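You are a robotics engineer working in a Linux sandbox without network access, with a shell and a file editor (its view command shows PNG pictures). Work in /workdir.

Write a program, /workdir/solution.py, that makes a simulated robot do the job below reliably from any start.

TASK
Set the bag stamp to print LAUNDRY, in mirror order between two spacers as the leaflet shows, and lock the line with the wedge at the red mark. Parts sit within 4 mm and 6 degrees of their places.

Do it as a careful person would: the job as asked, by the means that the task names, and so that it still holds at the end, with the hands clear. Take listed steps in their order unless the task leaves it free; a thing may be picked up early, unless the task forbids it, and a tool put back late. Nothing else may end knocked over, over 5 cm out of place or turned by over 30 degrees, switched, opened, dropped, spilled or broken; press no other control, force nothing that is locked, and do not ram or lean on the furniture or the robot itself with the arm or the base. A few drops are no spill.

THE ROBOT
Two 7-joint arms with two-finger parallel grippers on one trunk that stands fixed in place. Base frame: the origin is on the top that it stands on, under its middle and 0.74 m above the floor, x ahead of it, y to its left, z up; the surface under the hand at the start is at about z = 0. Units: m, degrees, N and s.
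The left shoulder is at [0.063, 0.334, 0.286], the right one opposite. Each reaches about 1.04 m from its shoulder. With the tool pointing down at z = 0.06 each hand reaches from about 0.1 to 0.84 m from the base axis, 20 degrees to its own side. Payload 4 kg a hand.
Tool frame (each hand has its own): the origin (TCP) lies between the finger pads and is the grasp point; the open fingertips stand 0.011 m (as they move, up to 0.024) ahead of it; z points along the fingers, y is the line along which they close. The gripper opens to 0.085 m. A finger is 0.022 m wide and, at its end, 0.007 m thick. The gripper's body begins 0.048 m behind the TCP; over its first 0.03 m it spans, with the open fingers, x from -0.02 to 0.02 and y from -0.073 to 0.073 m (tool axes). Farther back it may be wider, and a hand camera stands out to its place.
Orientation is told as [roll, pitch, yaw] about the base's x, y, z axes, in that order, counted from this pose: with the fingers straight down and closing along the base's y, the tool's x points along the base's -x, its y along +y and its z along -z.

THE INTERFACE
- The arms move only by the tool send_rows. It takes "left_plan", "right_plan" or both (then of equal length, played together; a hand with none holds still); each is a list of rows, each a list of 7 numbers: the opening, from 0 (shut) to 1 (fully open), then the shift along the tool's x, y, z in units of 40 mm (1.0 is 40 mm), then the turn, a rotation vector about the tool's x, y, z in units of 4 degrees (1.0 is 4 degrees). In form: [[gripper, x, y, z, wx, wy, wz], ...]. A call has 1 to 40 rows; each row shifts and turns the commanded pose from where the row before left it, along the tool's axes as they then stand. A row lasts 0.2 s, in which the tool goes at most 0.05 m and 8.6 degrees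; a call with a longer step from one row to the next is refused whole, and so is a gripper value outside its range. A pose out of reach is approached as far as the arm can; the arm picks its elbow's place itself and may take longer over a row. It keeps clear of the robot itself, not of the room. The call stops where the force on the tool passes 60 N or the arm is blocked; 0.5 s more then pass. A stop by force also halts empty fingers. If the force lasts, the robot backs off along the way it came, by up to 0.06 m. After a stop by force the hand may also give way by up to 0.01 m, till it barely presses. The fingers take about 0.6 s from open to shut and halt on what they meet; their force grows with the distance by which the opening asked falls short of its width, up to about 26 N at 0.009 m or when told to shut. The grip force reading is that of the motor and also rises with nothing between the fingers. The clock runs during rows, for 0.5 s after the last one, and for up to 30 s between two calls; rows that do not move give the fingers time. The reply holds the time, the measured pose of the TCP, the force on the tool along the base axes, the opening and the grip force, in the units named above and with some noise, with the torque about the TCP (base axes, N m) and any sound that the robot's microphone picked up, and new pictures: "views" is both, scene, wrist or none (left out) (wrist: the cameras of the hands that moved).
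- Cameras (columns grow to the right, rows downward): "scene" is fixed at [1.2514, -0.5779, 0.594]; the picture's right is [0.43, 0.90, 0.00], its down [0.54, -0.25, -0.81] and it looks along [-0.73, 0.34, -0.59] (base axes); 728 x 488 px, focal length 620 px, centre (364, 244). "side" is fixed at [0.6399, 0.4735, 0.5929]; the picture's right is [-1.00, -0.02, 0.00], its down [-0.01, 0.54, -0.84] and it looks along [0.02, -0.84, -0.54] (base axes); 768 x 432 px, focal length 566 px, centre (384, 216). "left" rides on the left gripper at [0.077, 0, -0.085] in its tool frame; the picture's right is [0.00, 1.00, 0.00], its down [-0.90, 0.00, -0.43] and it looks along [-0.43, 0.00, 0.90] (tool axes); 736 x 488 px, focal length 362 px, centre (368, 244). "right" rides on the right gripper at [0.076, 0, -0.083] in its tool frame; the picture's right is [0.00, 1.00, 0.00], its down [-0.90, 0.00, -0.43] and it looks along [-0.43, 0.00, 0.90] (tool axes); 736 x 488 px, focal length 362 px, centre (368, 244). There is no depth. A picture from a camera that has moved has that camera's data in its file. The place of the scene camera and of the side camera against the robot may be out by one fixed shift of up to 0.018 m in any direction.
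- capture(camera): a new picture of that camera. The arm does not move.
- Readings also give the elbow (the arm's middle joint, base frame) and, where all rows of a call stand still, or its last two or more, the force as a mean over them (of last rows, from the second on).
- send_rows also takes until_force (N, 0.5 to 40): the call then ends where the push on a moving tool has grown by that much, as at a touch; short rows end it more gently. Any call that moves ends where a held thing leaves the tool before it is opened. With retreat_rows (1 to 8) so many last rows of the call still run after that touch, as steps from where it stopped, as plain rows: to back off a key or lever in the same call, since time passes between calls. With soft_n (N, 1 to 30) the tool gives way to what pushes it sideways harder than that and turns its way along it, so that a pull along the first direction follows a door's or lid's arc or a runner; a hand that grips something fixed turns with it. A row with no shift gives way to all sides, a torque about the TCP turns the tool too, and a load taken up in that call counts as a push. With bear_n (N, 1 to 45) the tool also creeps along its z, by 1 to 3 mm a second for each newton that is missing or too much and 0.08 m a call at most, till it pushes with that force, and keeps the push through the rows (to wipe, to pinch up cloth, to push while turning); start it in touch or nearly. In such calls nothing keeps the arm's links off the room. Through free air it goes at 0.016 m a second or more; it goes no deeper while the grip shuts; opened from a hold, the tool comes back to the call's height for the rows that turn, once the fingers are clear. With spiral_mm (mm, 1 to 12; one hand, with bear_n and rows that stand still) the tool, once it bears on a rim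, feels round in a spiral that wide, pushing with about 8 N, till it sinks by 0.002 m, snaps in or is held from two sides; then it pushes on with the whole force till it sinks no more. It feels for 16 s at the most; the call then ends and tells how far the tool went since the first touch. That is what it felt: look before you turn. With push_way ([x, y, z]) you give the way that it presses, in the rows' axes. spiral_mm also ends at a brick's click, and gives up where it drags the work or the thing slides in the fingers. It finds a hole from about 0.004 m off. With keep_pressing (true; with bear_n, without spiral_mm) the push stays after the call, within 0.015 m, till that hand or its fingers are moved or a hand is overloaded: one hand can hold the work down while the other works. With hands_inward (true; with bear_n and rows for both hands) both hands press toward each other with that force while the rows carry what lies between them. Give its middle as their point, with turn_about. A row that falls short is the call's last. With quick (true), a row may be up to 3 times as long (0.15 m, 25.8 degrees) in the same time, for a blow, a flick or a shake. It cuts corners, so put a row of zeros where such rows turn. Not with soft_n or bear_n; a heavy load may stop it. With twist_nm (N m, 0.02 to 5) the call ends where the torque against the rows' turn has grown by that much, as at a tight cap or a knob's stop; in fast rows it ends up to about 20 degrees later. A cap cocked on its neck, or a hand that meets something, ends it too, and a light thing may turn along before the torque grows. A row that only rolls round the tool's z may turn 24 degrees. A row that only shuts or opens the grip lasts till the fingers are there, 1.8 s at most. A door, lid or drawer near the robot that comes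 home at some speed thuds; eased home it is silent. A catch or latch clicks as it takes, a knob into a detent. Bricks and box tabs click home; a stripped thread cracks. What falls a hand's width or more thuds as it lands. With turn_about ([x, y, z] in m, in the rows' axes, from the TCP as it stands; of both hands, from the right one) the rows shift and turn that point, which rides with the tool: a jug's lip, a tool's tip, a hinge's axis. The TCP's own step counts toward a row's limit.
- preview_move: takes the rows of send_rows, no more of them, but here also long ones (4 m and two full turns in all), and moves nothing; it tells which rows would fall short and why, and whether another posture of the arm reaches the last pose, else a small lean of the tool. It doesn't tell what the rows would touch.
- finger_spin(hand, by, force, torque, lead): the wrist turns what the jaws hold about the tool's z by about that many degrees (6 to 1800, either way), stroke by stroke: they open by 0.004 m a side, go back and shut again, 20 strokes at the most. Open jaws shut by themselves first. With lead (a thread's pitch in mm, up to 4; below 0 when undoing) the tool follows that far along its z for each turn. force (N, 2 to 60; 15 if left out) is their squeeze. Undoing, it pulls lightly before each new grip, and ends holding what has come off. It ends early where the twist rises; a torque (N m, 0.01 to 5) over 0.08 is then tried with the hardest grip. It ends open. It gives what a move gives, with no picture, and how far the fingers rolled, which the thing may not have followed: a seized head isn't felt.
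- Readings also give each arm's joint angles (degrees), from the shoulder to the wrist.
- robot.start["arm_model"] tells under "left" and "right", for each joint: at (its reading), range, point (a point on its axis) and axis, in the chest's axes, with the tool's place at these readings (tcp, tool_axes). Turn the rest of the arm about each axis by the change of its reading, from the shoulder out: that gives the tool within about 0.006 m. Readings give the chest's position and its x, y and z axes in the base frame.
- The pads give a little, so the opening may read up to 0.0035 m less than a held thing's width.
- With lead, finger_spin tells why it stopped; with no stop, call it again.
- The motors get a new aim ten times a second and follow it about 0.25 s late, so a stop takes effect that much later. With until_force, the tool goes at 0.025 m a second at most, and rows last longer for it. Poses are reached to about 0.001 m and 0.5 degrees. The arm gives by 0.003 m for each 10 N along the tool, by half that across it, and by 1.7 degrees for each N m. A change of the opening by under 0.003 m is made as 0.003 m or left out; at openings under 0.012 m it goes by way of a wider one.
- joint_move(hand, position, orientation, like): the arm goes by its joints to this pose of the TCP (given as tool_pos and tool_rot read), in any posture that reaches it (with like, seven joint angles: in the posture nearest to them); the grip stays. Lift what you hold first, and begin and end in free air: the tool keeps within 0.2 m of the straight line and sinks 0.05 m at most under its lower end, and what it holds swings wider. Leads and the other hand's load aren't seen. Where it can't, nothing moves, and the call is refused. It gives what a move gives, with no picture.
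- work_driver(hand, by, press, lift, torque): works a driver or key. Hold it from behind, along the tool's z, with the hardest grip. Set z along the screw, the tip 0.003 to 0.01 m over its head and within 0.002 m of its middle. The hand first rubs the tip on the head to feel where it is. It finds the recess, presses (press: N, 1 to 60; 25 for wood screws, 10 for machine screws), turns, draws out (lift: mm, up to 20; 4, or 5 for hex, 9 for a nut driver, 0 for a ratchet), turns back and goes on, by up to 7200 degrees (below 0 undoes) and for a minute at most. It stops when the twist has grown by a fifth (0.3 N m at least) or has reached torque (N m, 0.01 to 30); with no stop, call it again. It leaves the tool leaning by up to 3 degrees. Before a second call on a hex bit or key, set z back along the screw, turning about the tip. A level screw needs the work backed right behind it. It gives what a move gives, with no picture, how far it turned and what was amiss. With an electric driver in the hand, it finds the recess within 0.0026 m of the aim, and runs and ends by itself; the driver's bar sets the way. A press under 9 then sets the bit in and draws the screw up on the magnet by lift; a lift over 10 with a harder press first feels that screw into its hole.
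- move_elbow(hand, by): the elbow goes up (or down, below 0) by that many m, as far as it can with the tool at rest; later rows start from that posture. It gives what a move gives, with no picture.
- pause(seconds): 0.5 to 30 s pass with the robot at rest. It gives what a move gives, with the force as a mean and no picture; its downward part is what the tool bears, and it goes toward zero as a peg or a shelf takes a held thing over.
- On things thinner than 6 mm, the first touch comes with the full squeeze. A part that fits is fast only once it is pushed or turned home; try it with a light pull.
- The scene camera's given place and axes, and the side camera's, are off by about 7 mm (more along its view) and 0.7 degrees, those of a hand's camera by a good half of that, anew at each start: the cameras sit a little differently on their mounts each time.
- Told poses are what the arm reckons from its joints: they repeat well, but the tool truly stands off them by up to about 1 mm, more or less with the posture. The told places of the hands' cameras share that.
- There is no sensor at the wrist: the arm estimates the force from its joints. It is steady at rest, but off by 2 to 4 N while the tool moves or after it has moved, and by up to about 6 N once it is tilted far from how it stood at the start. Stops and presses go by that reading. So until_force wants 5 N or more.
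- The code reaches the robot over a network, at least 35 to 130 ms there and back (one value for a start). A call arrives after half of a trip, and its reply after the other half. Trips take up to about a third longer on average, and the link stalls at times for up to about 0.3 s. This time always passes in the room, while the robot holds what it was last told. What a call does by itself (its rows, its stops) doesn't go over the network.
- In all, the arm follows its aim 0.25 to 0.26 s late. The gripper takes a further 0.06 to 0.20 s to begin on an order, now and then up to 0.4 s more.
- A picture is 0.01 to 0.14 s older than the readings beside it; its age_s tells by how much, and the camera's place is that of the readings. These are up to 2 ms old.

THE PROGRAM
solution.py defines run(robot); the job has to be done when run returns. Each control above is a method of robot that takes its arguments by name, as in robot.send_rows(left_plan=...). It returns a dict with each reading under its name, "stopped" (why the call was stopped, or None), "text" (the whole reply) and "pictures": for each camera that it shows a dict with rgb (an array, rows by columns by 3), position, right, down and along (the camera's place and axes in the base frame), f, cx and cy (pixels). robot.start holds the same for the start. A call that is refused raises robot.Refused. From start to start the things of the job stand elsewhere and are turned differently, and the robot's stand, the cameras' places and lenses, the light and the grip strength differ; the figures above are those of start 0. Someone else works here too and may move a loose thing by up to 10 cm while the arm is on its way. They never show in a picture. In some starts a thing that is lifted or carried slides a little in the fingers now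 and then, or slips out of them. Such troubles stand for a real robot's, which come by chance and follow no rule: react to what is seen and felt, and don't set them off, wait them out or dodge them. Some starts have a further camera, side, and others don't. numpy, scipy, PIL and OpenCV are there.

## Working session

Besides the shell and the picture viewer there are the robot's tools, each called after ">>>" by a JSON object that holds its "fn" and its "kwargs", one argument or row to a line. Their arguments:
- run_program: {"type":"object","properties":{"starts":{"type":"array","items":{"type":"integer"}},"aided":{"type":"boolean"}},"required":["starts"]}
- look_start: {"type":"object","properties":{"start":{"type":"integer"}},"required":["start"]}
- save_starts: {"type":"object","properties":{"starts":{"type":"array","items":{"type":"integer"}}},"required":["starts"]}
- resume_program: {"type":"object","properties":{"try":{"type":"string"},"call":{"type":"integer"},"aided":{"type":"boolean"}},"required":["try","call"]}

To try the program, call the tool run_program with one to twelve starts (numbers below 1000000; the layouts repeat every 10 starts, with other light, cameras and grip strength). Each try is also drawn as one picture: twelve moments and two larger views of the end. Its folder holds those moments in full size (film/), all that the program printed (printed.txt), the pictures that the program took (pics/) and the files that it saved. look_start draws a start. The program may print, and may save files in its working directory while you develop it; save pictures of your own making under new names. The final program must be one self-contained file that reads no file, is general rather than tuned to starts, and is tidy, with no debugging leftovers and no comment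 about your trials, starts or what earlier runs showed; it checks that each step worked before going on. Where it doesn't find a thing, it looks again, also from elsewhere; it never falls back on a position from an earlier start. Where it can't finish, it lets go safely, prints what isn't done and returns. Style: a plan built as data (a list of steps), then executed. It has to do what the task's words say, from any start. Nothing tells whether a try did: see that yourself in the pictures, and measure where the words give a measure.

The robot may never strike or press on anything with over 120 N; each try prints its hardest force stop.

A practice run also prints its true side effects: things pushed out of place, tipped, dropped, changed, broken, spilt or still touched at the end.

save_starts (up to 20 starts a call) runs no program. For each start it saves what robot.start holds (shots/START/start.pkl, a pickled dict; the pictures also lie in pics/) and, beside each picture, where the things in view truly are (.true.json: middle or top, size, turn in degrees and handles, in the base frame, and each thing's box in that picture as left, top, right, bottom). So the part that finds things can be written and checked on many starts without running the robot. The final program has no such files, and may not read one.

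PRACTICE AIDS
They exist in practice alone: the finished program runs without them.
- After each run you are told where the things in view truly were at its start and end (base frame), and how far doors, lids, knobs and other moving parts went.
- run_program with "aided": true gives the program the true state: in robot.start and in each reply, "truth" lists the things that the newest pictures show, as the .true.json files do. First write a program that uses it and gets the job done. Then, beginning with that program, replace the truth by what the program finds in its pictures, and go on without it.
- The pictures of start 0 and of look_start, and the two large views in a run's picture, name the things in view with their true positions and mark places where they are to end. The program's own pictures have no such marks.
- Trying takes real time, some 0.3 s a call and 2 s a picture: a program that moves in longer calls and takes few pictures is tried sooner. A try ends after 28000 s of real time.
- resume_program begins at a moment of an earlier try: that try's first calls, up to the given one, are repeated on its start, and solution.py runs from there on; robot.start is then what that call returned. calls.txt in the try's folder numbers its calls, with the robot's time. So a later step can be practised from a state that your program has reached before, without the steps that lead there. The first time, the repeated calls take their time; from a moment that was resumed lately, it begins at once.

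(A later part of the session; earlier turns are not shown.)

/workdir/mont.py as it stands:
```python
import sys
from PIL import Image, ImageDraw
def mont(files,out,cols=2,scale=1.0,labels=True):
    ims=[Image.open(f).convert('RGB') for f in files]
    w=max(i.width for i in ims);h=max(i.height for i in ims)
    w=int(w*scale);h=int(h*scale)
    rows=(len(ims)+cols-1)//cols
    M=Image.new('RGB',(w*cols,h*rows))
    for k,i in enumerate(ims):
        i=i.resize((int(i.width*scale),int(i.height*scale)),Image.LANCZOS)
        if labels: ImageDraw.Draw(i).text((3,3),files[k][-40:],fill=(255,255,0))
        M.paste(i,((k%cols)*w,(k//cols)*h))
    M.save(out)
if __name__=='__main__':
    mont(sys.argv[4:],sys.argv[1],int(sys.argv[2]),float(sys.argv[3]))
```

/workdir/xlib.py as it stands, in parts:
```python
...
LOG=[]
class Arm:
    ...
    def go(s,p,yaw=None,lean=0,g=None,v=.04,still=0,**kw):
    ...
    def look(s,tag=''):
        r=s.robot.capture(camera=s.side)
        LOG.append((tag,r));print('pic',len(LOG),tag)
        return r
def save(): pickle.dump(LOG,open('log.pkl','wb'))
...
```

```bash
cd /workdir; ls -R runs/002_start1 | head -80; head -60 runs/002_start1/printed.txt | cut -c1-700; cat runs/002_start1/calls.txt | cut -c1-200 | head -20
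```

```text
runs/002_start1:
calls.txt
film
film.png
log.pkl
pics
printed.txt
solution.py

runs/002_start1/film:
00_0s.png
01_8s.png
02_14s.png
03_14s.png
04_20s.png
05_27s.png
06_34s.png
07_43s.png
08_49s.png
09_49s.png
10_56s.png
11_56s.png

runs/002_start1/pics:
000_left.json
000_left.png
000_right.json
000_right.png
000_scene.json
000_scene.png
000_side.json
000_side.png
006_right.json
006_right.png
009_right.json
009_right.png
011_right.json
011_right.png
015_right.json
015_right.png
017_right.json
017_right.png
019_right.json
019_right.png
022_right.json
022_right.png
024_right.json
024_right.png
027_right.json
027_right.png
029_right.json
029_right.png
032_right.json
032_right.png
034_right.json
034_right.png
037_right.json
037_right.png
039_right.json
039_right.png
042_right.json
042_right.png
<class 'list'> [{'name': 'stamp chase', 'centre': [0.505, -0.309, 0.011], 'size': [0.222, 0.064, 0.021], 'yaw': 113.0, 'tilt': 0, 'foot_top_z': [0.0, 0.021]}, {'name': 'spacer block', 'centre': [0.611, -0.165, 0.011], 'size': [0.014, 0.03, 0.022], 'yaw': 62.0, 'tilt': 0, 'foot_top_z': [0.0, 0.022]}, {'name': 'letter y block', 'centre': [0.345, -0.208, 0.014], 'size': [0.025, 0.03, 0.027], 'yaw': -121.0, 'tilt': 0, 'foot_top_z': [0.0, 0.027]}, {'name': 'letter r block', 'centre': [0.815, -0.471, 0.014], 'size': [0.02, 0.03, 0.027], 'yaw': -31.0, 'tilt': 0, 'foot_top_z': [0.0, 0.027]}, {'name': 'letter d block
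['Refused', 'start']
t 3.4 err [ 0.5 -0.7  0. ] [ 0.   0.  -0.1] F [1.7, -2.0, -0.6] w 0.0853 0.1 [7.8, 4.6, 3.2, 97.5, -0.3, 78.0, 175.5]
t: 3.4
left_tool_pos: [0.4005, 0.2993, 0.33]
left_tool_rot: [0.0, 0.0, -0.1]
left_contact_force: [1.7, -2.0, -0.6]
left_ft_torque: [0.27, 0.27, 0.03]
left_grip_width: 0.0853
left_gripper_force: 0.1
left_joint angles: [7.8, 4.6, 3.2, 97.5, -0.3, 78.0, 175.5]
left_elbow: [0.0941, 0.331, 0.7049]
right_tool_pos: [0.4299, -0.4563, 0.2606]
right_tool_rot: [0.0, 0.0, 0.0]
right_contact_force: [-0.1, 0.0, 0.1]
right_ft_torque: [0.01, 0.0, 0.0]
right_grip_width: 0.0853
right_gripper_force: 0.1
right_joint angles: [27.0, 20.8, 62.8, 100.7, -19.7, 70.5, -139.0]
right_elbow: [0.202, -0.2669, 0.6769]
left joints allow a turn about the tool's z of: [0.0, -350.0]
chest position: [-0.0001, -0.0001, 0.2858]
chest axes: [[1.0, 0.0, 0.0], [0.0, 1.0, 0.0], [0.0, 0.0, 1.0]]
dict_keys(['stopped', 'text', 't', 'left_tool_pos', 'left_tool_rot', 'left_contact_force', 'left_ft_torque', 'left_grip_width', 'left_gripper_force', 'left_joint angles', 'left_elbow', 'right_tool_pos', 'right_tool_rot', 'right_contact_force', 'right_ft_torque', 'right_grip_width', 'right_gripper_force', 'right_joint angles', 'right_elbow', "left joints allow a turn about the tool's z of", 'chest position', 'chest axes', 'truth', 'pictures'])
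t 4.5 err [-0.5 -0.3  0.3] [ 0.  -0.1  0.1] F [-1.5, 0.6, -1.3] w 0.0853 0.1 [29.3, 16.9, 64.8, 91.2, -15.5, 81.6, -143.1]
t 7.6 err [-0.5  0.1  0. ] [-0.1  0.1  0.1] F [-0.7, -0.3, 0.2] w 0.0853 0.1 [22.0, 27.7, 36.6, 75.8, -16.2, 81.8, -76.2]
t 12.0 err [ 0.2 -0.1  0.4] [0.18 0.18 0.15] F [-0.3, 0.1, 1.1] w 0.0853 0.0 [2.8, 33.0, 7.1, 79.5, 18.2, 88.4, 45.2]
pic 1 leaf
taken
dict_keys(['stopped', 'text', 'taken', 'truth', 'pictures'])
t 13.6 err [-0.4  0.1 -0.3] [0.05 0.19 0.1 ] F [0.3, 0.7, 1.4] w 0.0853 0.1 [4.3, 34.7, 6.6, 103.5, 19.6, 64.7, 35.0]
pic 2 leaf2
t 15.3 err [-0.1  0.2 -0.2] [0.18 0.18 0.05] F [-0.2, 1.0, 0.1] w 0.0853 0.0 [-5.4, 45.7, 7.6, 79.8, 19.9, 73.4, 47.7]
pic 3 leaf3
t 17.4 err [-0.8  0.3  0.4] [-0.16  0.15  0.  ] F [-0.1, -0.5, -0.4] w 0.0853 0.1 [1.6, 26.1, 2.4, 93.1, -1.0, 60.9, 21.0]
t 20.3 err [-0.7 -0.4 -0.7] [ 0.22 -0.01  0.1 ] F [-1.3, -0.1, 0.4] w 0.0853 0.1 [18.6, 32.2, 23.9, 103.3, -17.2, 48.1, -53.4]
pic 4 chase
t 21.8 err [-0.7 -0.2 -0.5] [-0.   0.   0.2] F [-1.6, -0.2, 0.5] w 0.0853 0.0 [30.0, 36.3, 21.0, 111.0, -21.0, 36.4, -62.5]
pic 5 chase red
t 23.4 err [ 0.1 -0.4 -0.5] [0.28 0.12 0.2 ] F [-0.4, 0.7, 0.1] w 0.0853 0.1 [8.4, 40.5, 19.8, 101.0, -19.7, 42.1, -44.9]
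pic 6 chase far
t 26.5 err [-0.5 -0.1 -0.4] [-0.11 -0.26  0.4 ] F [-0.7, 0.0, -0.1] w 0.0853 0.1 [0.7, 38.1, -4.1, 101.5, 4.1, 40.4, 16.3]
pic 7 chase side
t 30.9 err [-1.2 -0.8 -1.4] [-0.14 -0.27 -0.  ] F [0.3, 1.1, -0.1] w 0.0853 0.1 [53.6, 37.8, 35.5, 114.6, -34.5, 38.3, -112.9]
pic 8 wedge
t 34.1 err [-0.5  0.2 -1.5] [-0.05 -0.09  0.3 ] F [-1.0, -0.4, 0.3] w 0.0853 0.1 [36.4, 34.3, 10.4, 113.7, -10.7, 32.8, -45.5]
pic 9 wedge
t 37.3 err [-1.   0.2 -1. ] [-0.23 -0.22 -0.1 ] F [-0.1, 0.0, -0.3] w 0.0853 0.0 [19.0, 35.3, -14.3, 113.0, 15.5, 33.4, 19.1]
pic 10 wedge
t 43.0 err [-0.7  0.1 -1.3] [-0.  0. -0.] F [-0.4, -0.1, 0.1] w 0.0853 0.2 [6.3, 69.9, 28.7, 32.1, -27.1, 81.5, -107.3]
pic 11 N
t 46.1 err [-0.8  1.  -1.4] [-0.22 -0.    0.1 ] F [-0.1, -0.5, -1.3] w 0.0853 0.1 [3.3, 69.2, 15.3, 31.8, -14.4, 80.1, -21.1]
pic 12 N
t 49.4 err [-0.7 -0.4 -1.4] [ 0.09 -0.27  0.2 ] F [-0.4, 0.9, -0.1] w 0.0853 0.1 [0.3, 68.7, 3.3, 32.3, -3.2, 78.7, 65.7]
pic 13 N
t 54.1 err [-1.4 -0.2 -1.7] [-0.1 -0.1 -0.2] F [0.2, -0.2, -0.3] w 0.0853 0.2 [34.1, 48.9, 38.5, 91.0, -35.8, 52.9, -73.2]
pic 14 thing
t 55.9 err [-0.5  0.9 -1.7] [ 0.04 -0.14 -0.1 ] F [-1.1, 0.9, 0.1] w 0.0853 0.1 [39.1, 56.1, 44.7, 77.9, -41.2, 62.5, -106.4]
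pic 15 spacer
1 3.4 s send_rows
2 4.5 s send_rows
3 7.6 s send_rows
4 12.0 s send_rows
5 12.1 s capture
6 13.6 s send_rows
7 13.7 s capture
8 15.3 s send_rows
9 15.4 s capture
10 17.4 s send_rows
11 20.3 s send_rows
12 20.4 s capture
13 21.8 s send_rows
14 21.9 s capture
15 23.4 s send_rows
16 23.5 s capture
17 26.5 s send_rows
18 26.7 s capture
19 30.9 s send_rows
20 31.0 s capture
```

```bash
cd /workdir; P=runs/002_start1/pics; python3 mont.py v/a.png 2 1.3 $P/{006,009,011,015}_right.png;  python3 mont.py v/b.png 2 1.3 $P/{017,019,022,024}_right.png; python3 mont.py v/c.png 2 1.0 $P/{027,029,032,034,039,042}_right.png
```

```text
(no output)
```

View /workdir/v/a.png

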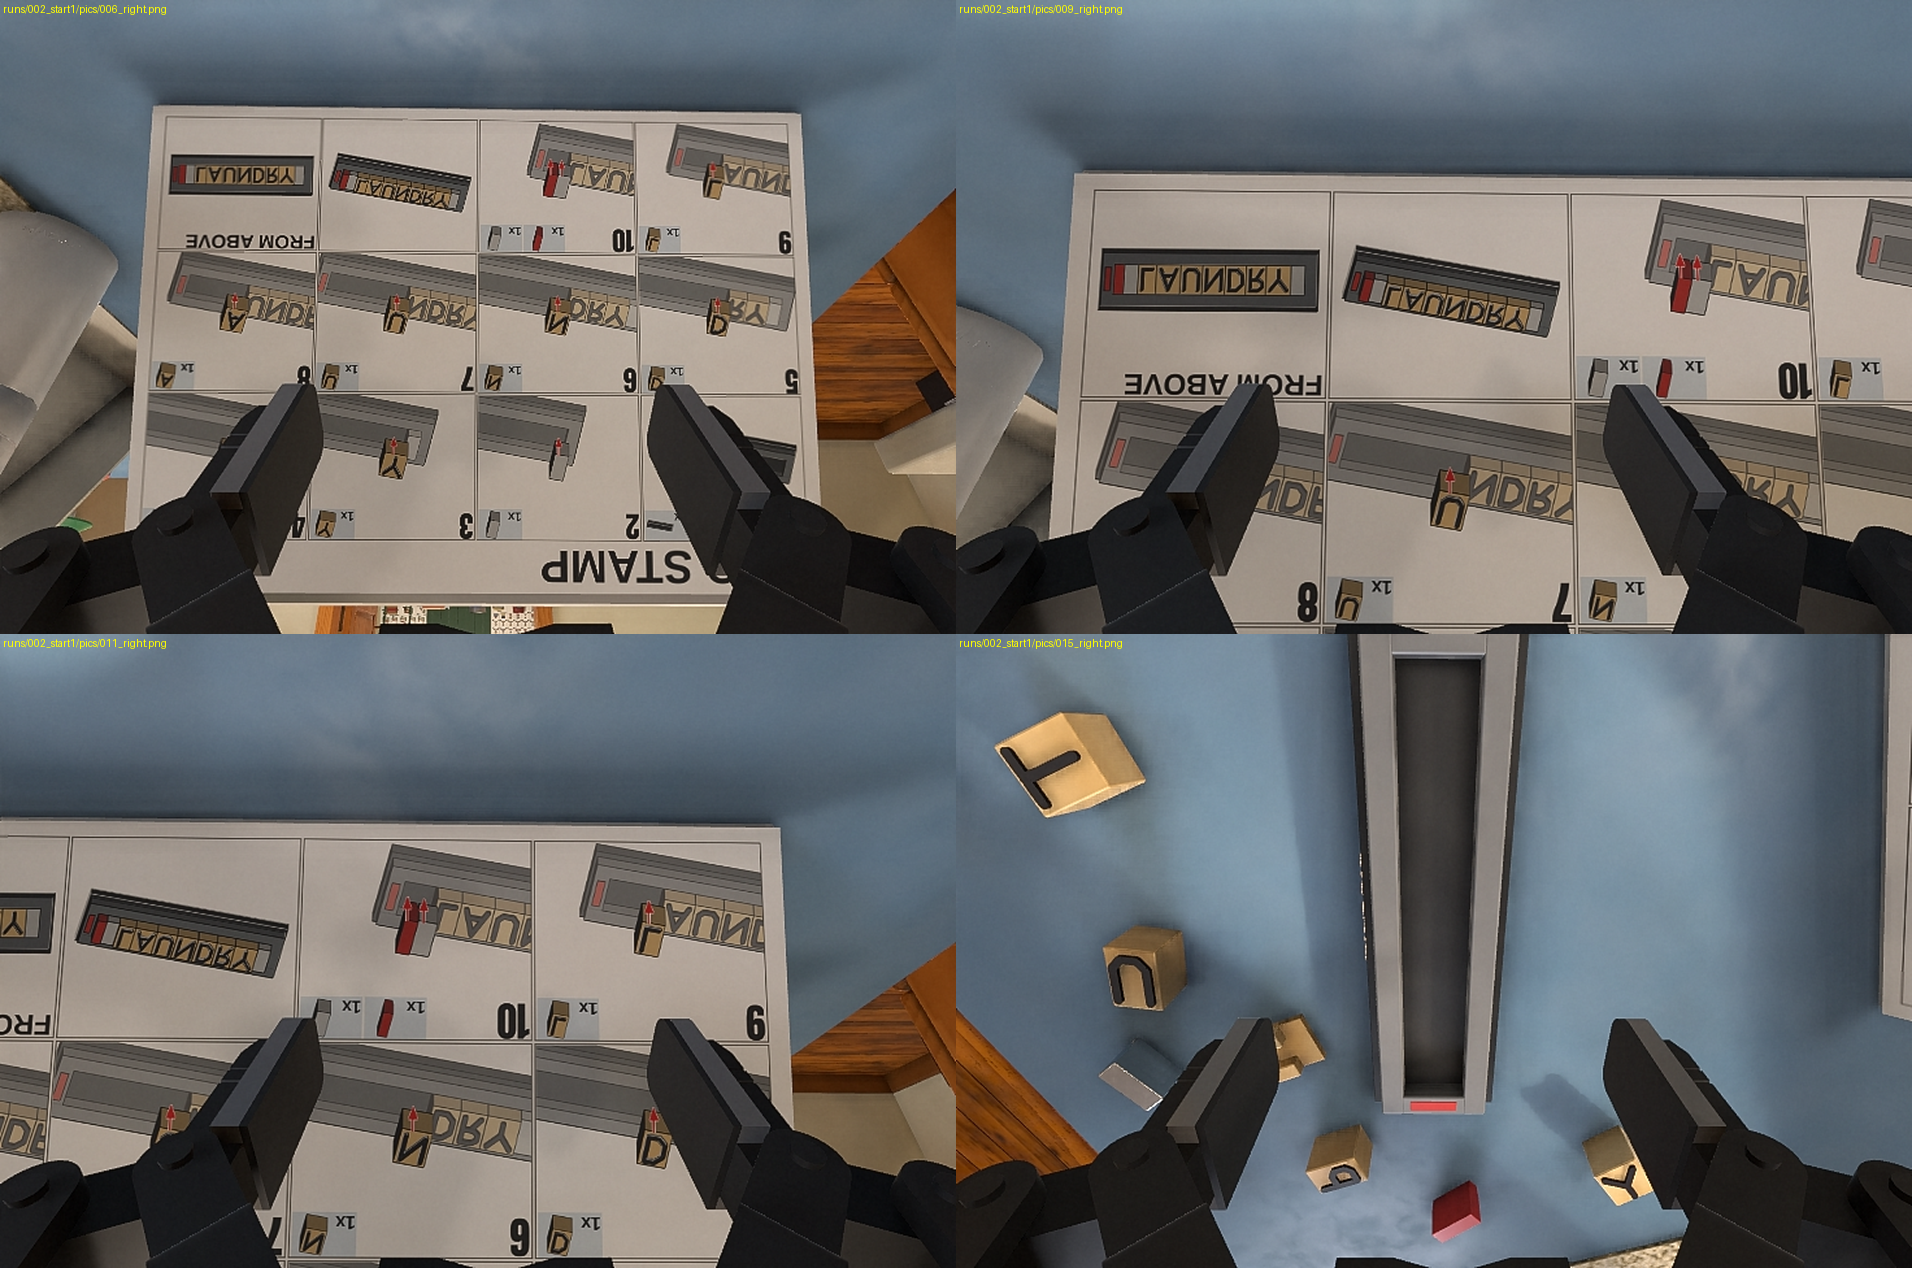

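View /workdir/v/b.png

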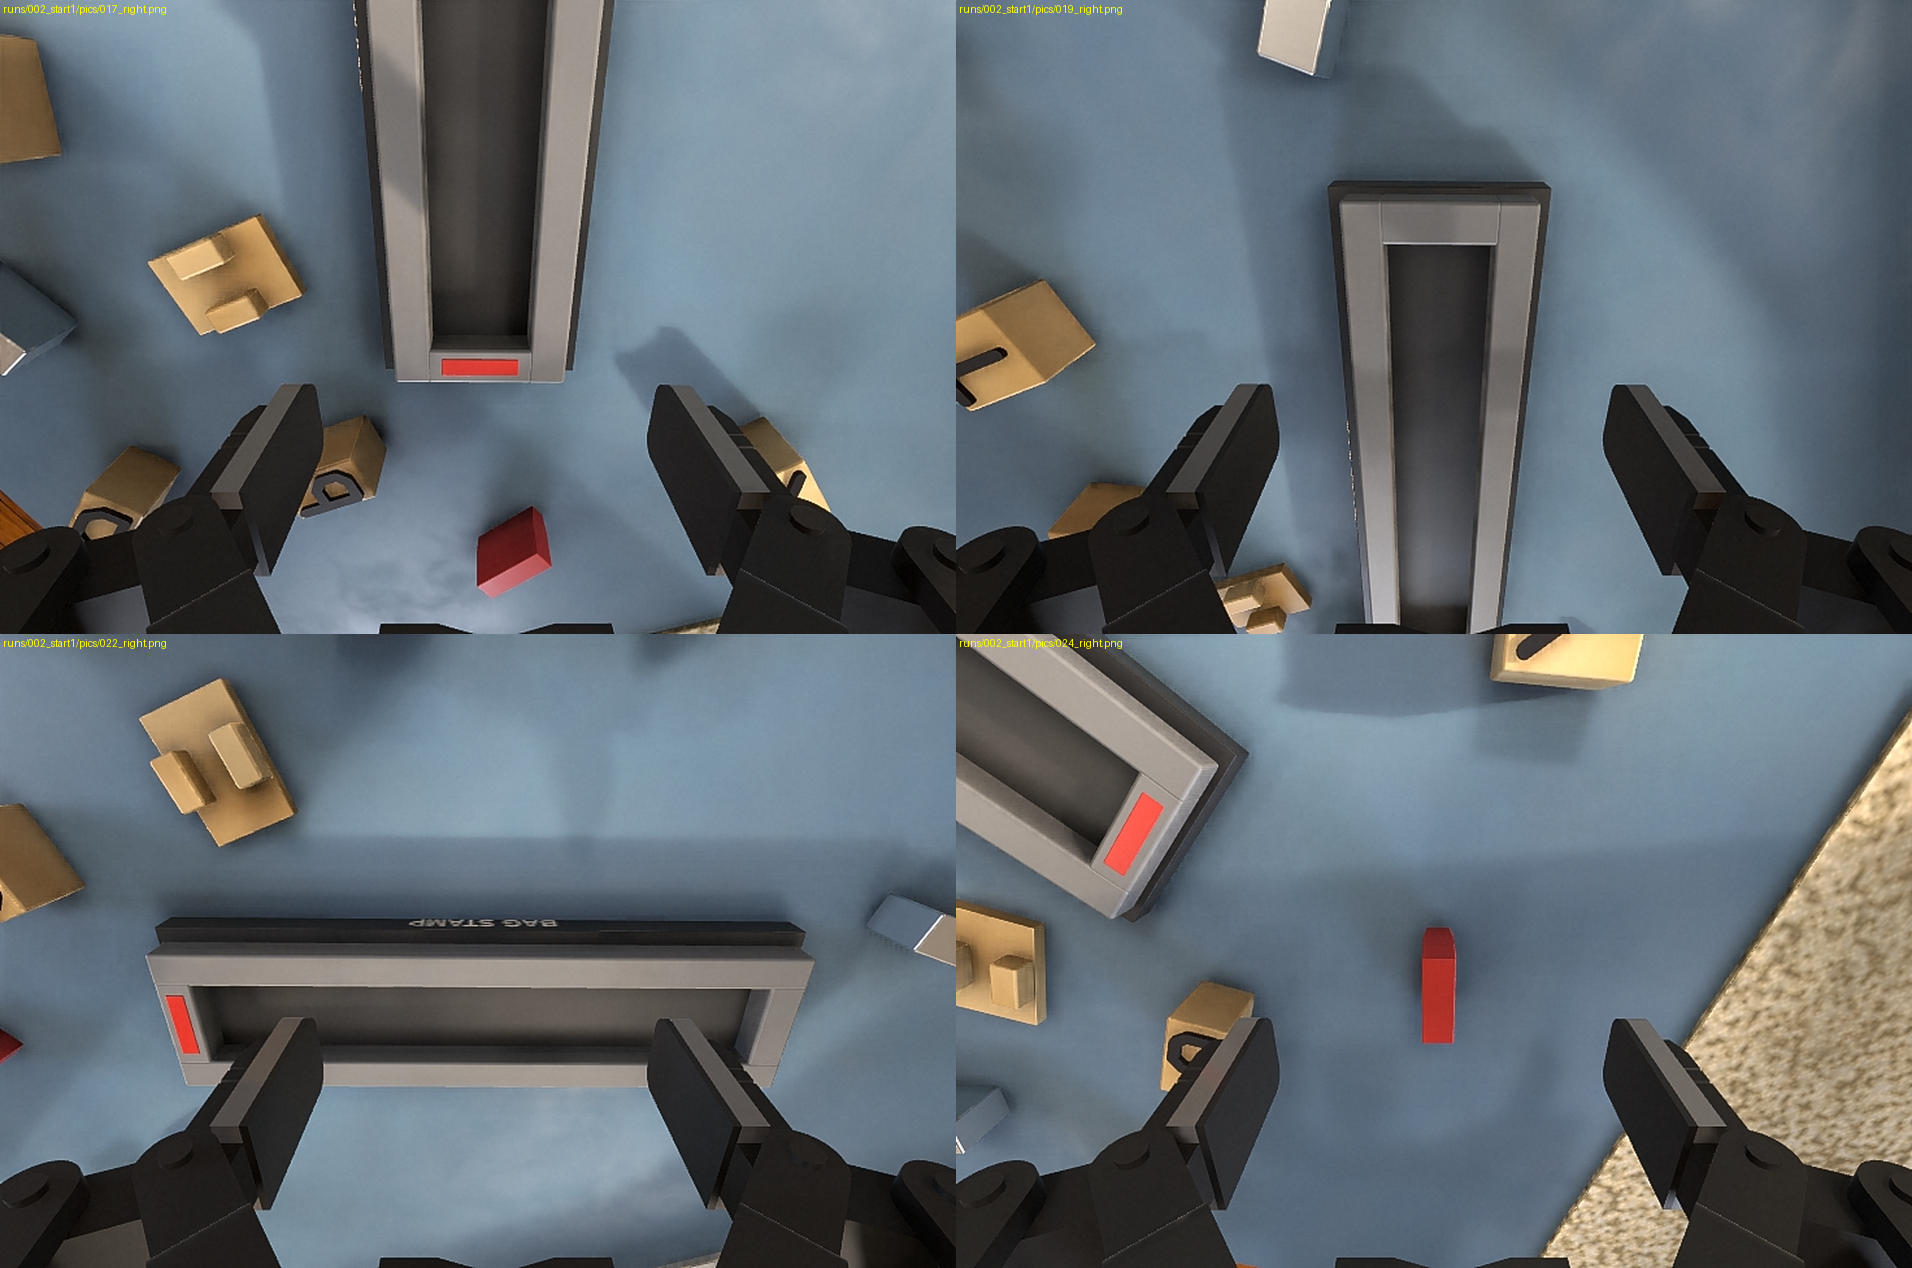

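View /workdir/v/c.png

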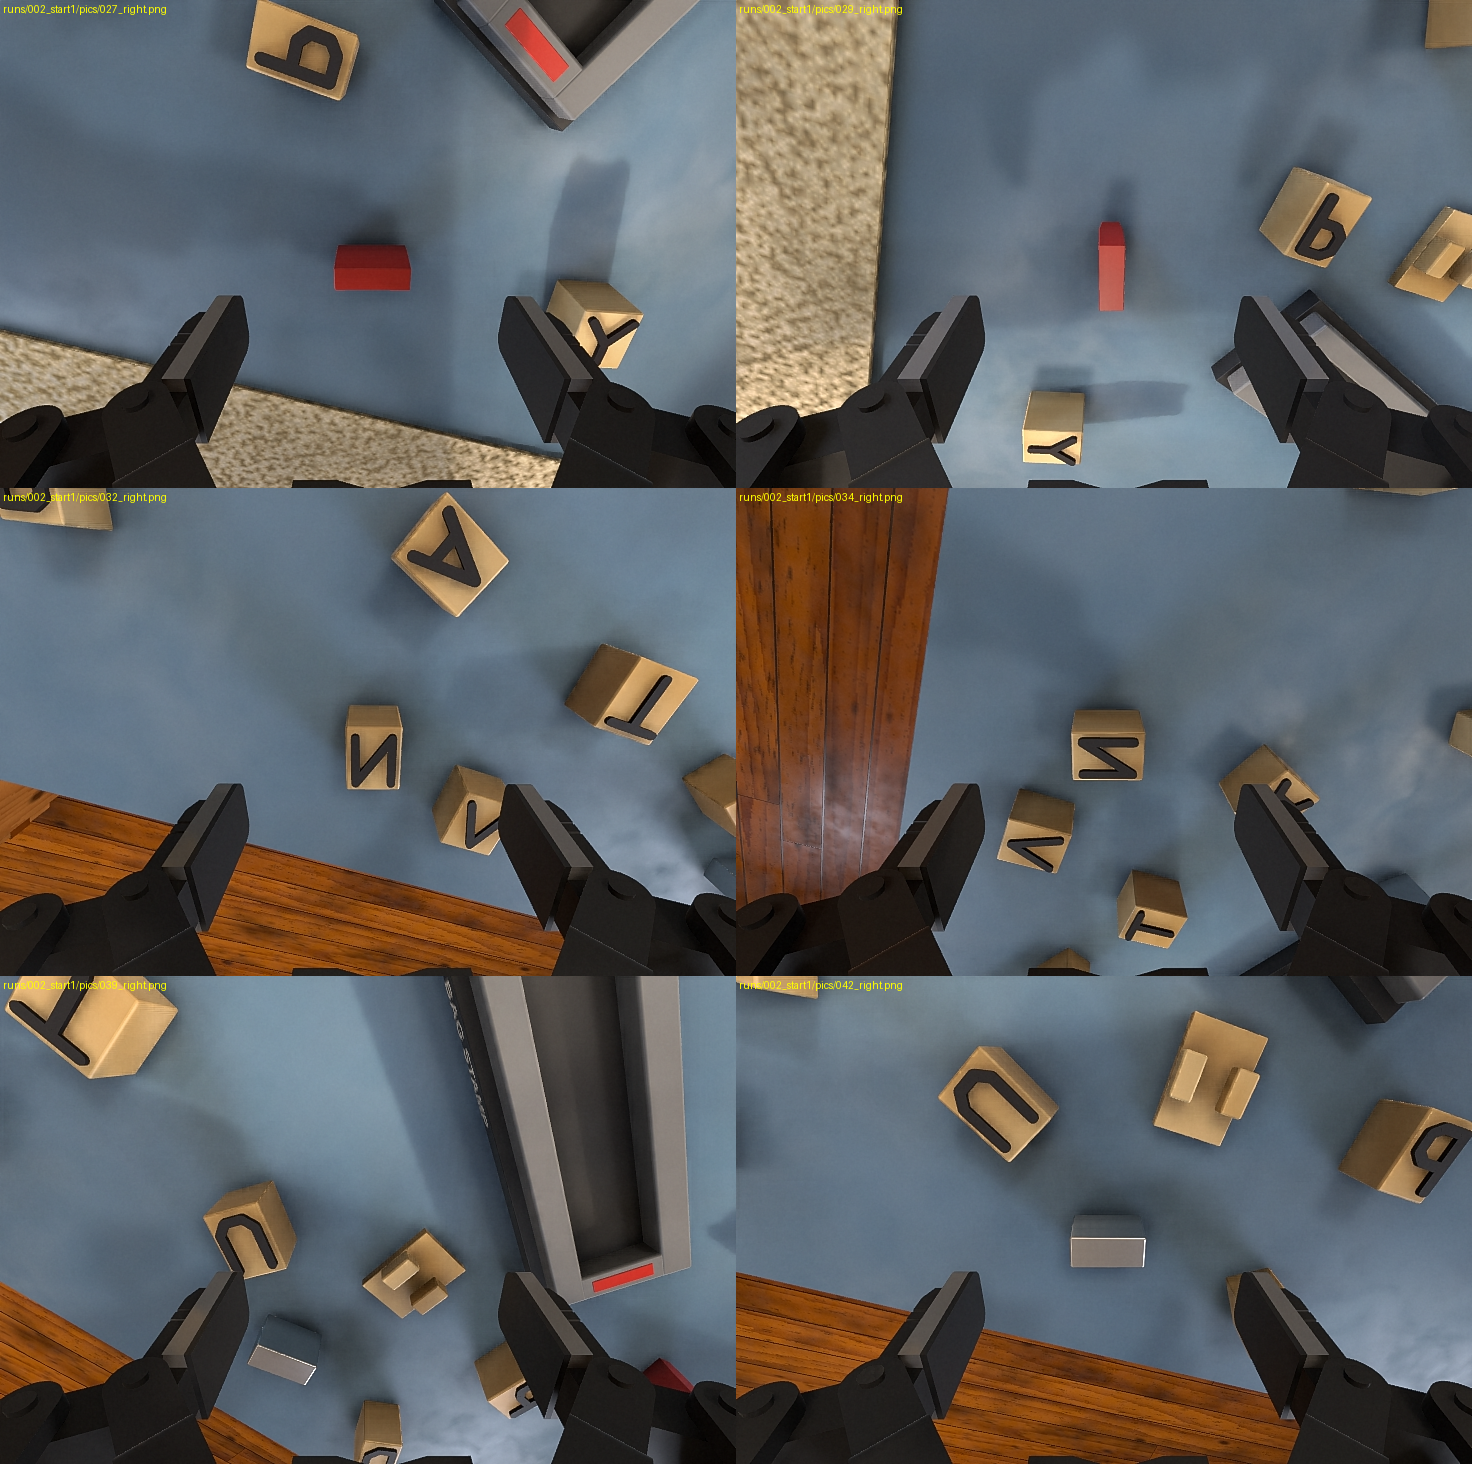

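```bash
cd /workdir; cat > crop.py <<'E'
from PIL import Image
def crops(items,out,cols=3,size=500):
    rows=(len(items)+cols-1)//cols
    M=Image.new('RGB',(cols*size,rows*size))
    for k,(f,x,y,r) in enumerate(items):
        M.paste(Image.open(f).convert('RGB').crop((x-r,y-r,x+r,y+r)).resize((size,size),Image.BICUBIC),((k%cols)*size,(k//cols)*size))
    M.save(out)
E
python3 -c "
from crop import *
P='runs/002_start1/pics/%03d_right.png'
a=Image.open(P%9).crop((100,140,660,290)).rotate(180).resize((1680,450),Image.BICUBIC);a.save('v/a.png')
crops([(P%24,370,270,55),(P%29,376,266,55),(P%27,372,266,55),(P%42,372,266,55),(P%32,374,260,55),(P%32,450,66,65),(P%17,370,275,75),(P%19,370,170,90),(P%22,150,290,70)],'v/b.png')
"
```

```text
(no output)
```

View /workdir/v/a.png

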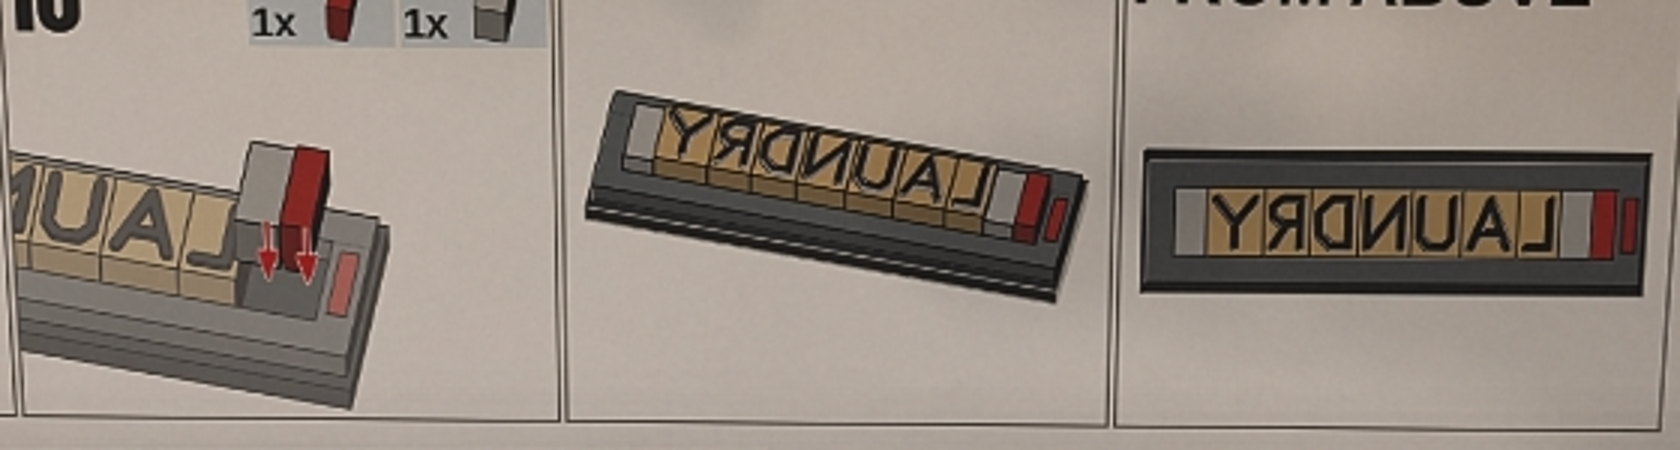

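View /workdir/v/b.png

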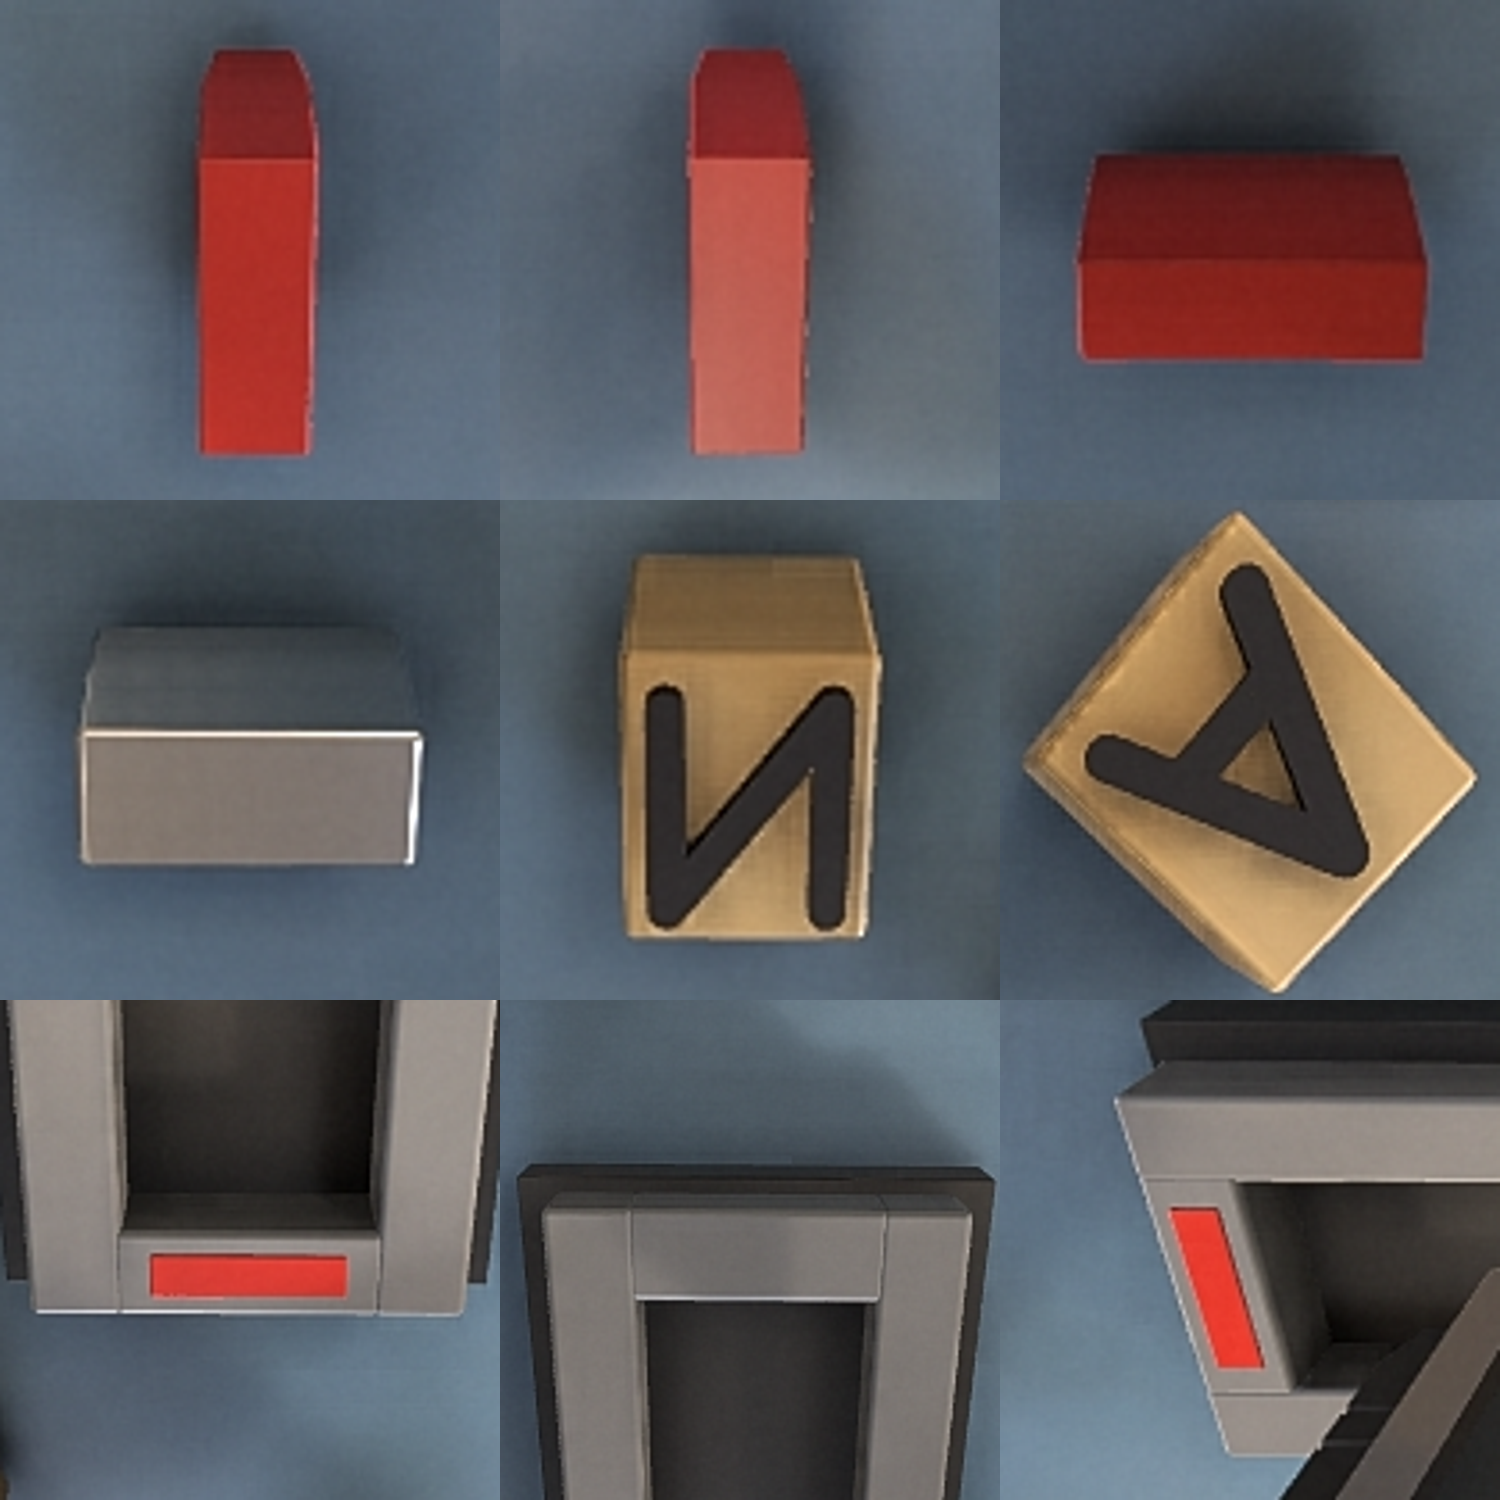

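```bash
cd /workdir; cp runs/002_start1/log.pkl log002.pkl; cat > body.py <<'E'
def U(a): return np.array([np.cos(np.radians(a)),np.sin(np.radians(a)),0])
def run(robot):
    a=Arm(robot,'right');b=Arm(robot,'left')
    r=b.go([.4,.3,.33])
    a.go(a.p*[1,1,0]+[0,0,.33])
    a.go([.55,-.30,.20],90)
    B=dict(A=(.707,-.391,24),D=(.565,-.099,168),L=(.688,-.497,-16),N=(.763,-.334,-26),P=(.496,-.149,135),T=(.657,-.31,-45),U=(.617,-.232,16),V=(.734,-.281,135),Y=(.345,-.208,-121),R=(.815,-.471,-31))
    for k in 'YPDUTVNALR':
        x,y,w=B[k]
        yaws=[(w+90*i-100)%360+100 for i in range(4)]
        yaws=sorted(v for v in yaws if v<280)
        if k=='R': yaws=[149]
        for v in yaws:
            # camera nearly over the block
            a.go(np.array([x,y,.055])+U(v)*.07,v,still=1);a.look(k)
    a.go([.6,-.4,.1],113)
    print('small moves')
    p=np.array([.52,-.33,.1]);a.go(p,113)
    for d in ([0,0,0],[0,0,0],[.3,0,0],[.6,0,0],[.9,0,0],[.6,0,0],[.3,0,0],[0,0,0],[0,.3,0],[0,.6,0],[0,1,0],[0,.5,0],[0,0,0],[0,0,-.5],[0,0,-1],[0,0,-10],[0,0,-20],[0,0,-30],[0,0,-20],[0,0,0],[10,0,0],[0,0,0],[-10,0,0],[0,0,0]):
        print(d,end=' ');a.go(p+np.array(d)/1000)
    a.go([.75,-.55,.1],200)
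    for w in (85,60,45,38,30,20,0):
        a.go(a.p,g=w/85,still=4);a.look('grip%d'%w)
        LOG.append(('scene%d'%w,robot.capture(camera='scene')))
    for w in (0,30,40,85):
        a.go([.75,-.55,.04],g=w/85,still=4)
        a.go([.75,-.55,0.0],until_force=6,v=.002)
        print('touch',w,a.mp,a.r['stopped']); 
        r=robot.pause(seconds=.5);print(r['right_tool_pos'],r['right_contact_force'])
        a.go([.75,-.55,.04])
    save()
E
cat xlib.py body.py > solution.py
```

```text
(no output)
```

>>> {"fn": "run_program", "kwargs": {
  "starts": [1],
  "aided": true
}}

```text
start 1: the program ran to its end; ended at 143 s after 105 calls; force stops 0; side effects: none; picture: runs/003_start1/film.png
truly, at the start (base frame, m): stamp chase middle [0.505, -0.309, 0.011], turned 113.0 degrees; spacer block middle [0.611, -0.165, 0.011], turned 62.0 degrees; letter y block middle [0.345, -0.208, 0.014], turned -121.0 degrees; letter r block middle [0.815, -0.471, 0.014], turned -31.0 degrees; letter d block middle [0.565, -0.099, 0.014], turned 168.0 degrees; letter n block middle [0.763, -0.334, 0.014], turned -26.0 degrees; letter u block middle [0.617, -0.232, 0.014], turned 16.0 degrees; letter a block middle [0.707, -0.391, 0.014], turned 24.0 degrees; letter l block middle [0.688, -0.497, 0.014], turned -16.0 degrees; spacer block middle [0.595, -0.439, 0.011], turned 4.0 degrees; locking wedge middle [0.415, -0.133, 0.012], turned 153.0 degrees; leaflet middle [0.354, -0.564, 0.133], turned 135.0 degrees; letter p block middle [0.496, -0.149, 0.014], turned 135.0 degrees; letter t block middle [0.657, -0.31, 0.014], turned -45.0 degrees; leaflet middle [0.218, -0.743, 0.133], turned -45.0 degrees; letter v block middle [0.734, -0.281,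 0.014], turned 135.0 degrees
truly, at the end (base frame, m): stamp chase middle [0.505, -0.309, 0.011], turned 113.0 degrees; spacer block middle [0.611, -0.165, 0.011], turned 62.0 degrees; letter y block middle [0.345, -0.208, 0.014], turned -121.0 degrees; letter r block middle [0.815, -0.471, 0.014], turned -31.0 degrees; letter d block middle [0.531, -0.047, 0.014], turned 170.0 degrees; letter n block middle [0.763, -0.334, 0.014], turned -26.0 degrees; letter u block middle [0.617, -0.232, 0.014], turned 16.0 degrees; letter a block middle [0.707, -0.391, 0.014], turned 24.0 degrees; letter l block middle [0.688, -0.497, 0.014], turned -16.0 degrees; spacer block middle [0.595, -0.439, 0.011], turned 4.0 degrees; locking wedge middle [0.415, -0.133, 0.012], turned 153.0 degrees; letter t block middle [0.657, -0.31, 0.014], turned -45.0 degrees; letter v block middle [0.734, -0.281, 0.014], turned 135.0 degrees; linen napkin middle [0.87, -0.799, 0.16], its own corners [[0.743, -0.808, 0.16], [0.879, -0.926, 0.16], [0.997, -0.79, 0.16], [0.861, -0.672, 0.16]], 100% lying open; dish cloth middle [1.053, -0.601, 0.162], its own corners [[0.916, -0.62, 0.161], [1.071, -0.737, 0.161], [1.186, -0.577, 0.161], [1.04, -0.47, 0.161]], 100% lying open; leaflet middle [0.354, -0.564, 0.133], turned 135.0 degrees
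he row's line, as far along as the tool got
[0.7513, -0.5472, 0.0239] [-0.6, 0.4, 1.2]
t 119.8 err [-0.4  0.1 -0.3] [ 0.13 -0.06  0.1 ] F [-0.4, -0.1, 0.6] w 0.0 21.3 [-18.8, 77.7, -7.5, 17.5, 7.2, 84.9, 36.7]
t 121.8 err [-0.3  0.1  0. ] [ 0.13 -0.06  0.1 ] F [-0.4, 0.0, 0.5] w 0.0299 0.1 [-18.8, 77.7, -7.5, 17.5, 7.2, 84.9, 36.7]
STOP stopped in row 12 (right hand): the force on the tool changed by as much as was asked; the commanded pose now lies on the row's line, as far along as the tool got
t 124.9 err [0. 0. 0.] [0. 0. 0.] F [0.2, -0.4, 1.1] w 0.0299 0.0 [-18.8, 78.6, -7.4, 18.5, 7.2, 83.1, 36.6]
touch 30 [ 0.7498 -0.5497  0.0237] stopped in row 12 (right hand): the force on the tool changed by as much as was asked; the commanded pose now lies on the row's line, as far along as the tool got
[0.7499, -0.5497, 0.0237] [0.3, -0.5, 0.7]
t 126.8 err [ 0.4  0.2 -0.2] [-0.29  0.21  0.1 ] F [0.4, -0.6, -1.3] w 0.0299 0.0 [-18.5, 78.2, -7.1, 16.4, 7.3, 85.6, 36.5]
t 128.7 err [ 0.2 -0.1 -0.3] [-0.38  0.18  0.1 ] F [0.1, -0.6, -0.6] w 0.04 0.0 [-18.5, 78.1, -7.1, 16.6, 7.3, 85.5, 36.6]
STOP stopped in row 12 (right hand): the force on the tool changed by as much as was asked; the commanded pose now lies on the row's line, as far along as the tool got
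t 131.6 err [0. 0. 0.] [0. 0. 0.] F [-0.8, -0.2, 1.4] w 0.04 0.4 [-18.6, 78.9, -7.0, 17.9, 7.3, 83.5, 36.5]
touch 40 [ 0.7498 -0.5502  0.0226] stopped in row 12 (right hand): the force on the tool changed by as much as was asked; the commanded pose now lies on the row's line, as far along as the tool got
[0.75, -0.5502, 0.0226] [-0.4, -0.1, 1.0]
t 133.6 err [-0.1 -0.3 -0.9] [0.19 0.07 0.1 ] F [0.0, 0.3, -0.9] w 0.04 0.1 [-18.8, 78.2, -7.2, 16.4, 7.0, 85.6, 36.8]
t 136.0 err [ 0.4 -0.4  0.1] [ 0.13 -0.06  0.1 ] F [0.2, 0.0, -0.1] w 0.0853 0.0 [-18.7, 78.2, -7.2, 16.4, 7.0, 85.6, 36.8]
STOP stopped in row 18 (right hand): the force on the tool changed by as much as was asked; the commanded pose now lies on the row's line, as far along as the tool got
t 140.2 err [0. 0. 0.] [0. 0. 0.] F [-0.9, 0.2, 2.2] w 0.0853 0.3 [-18.8, 79.5, -7.1, 18.7, 7.0, 82.0, 36.6]
touch 85 [ 0.7503 -0.5502  0.011 ] stopped in row 18 (right hand): the force on the tool changed by as much as was asked; the commanded pose now lies on the row's line, as far along as the tool got
[0.7505, -0.5503, 0.011] [-0.5, 0.0, 1.6]
t 142.5 err [ 0.7 -0.7  0.1] [ 0.16 -0.15  0.1 ] F [-1.2, 0.7, 0.7] w 0.0853 0.1 [-18.8, 78.0, -7.1, 16.6, 6.8, 85.4, 36.8]
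```

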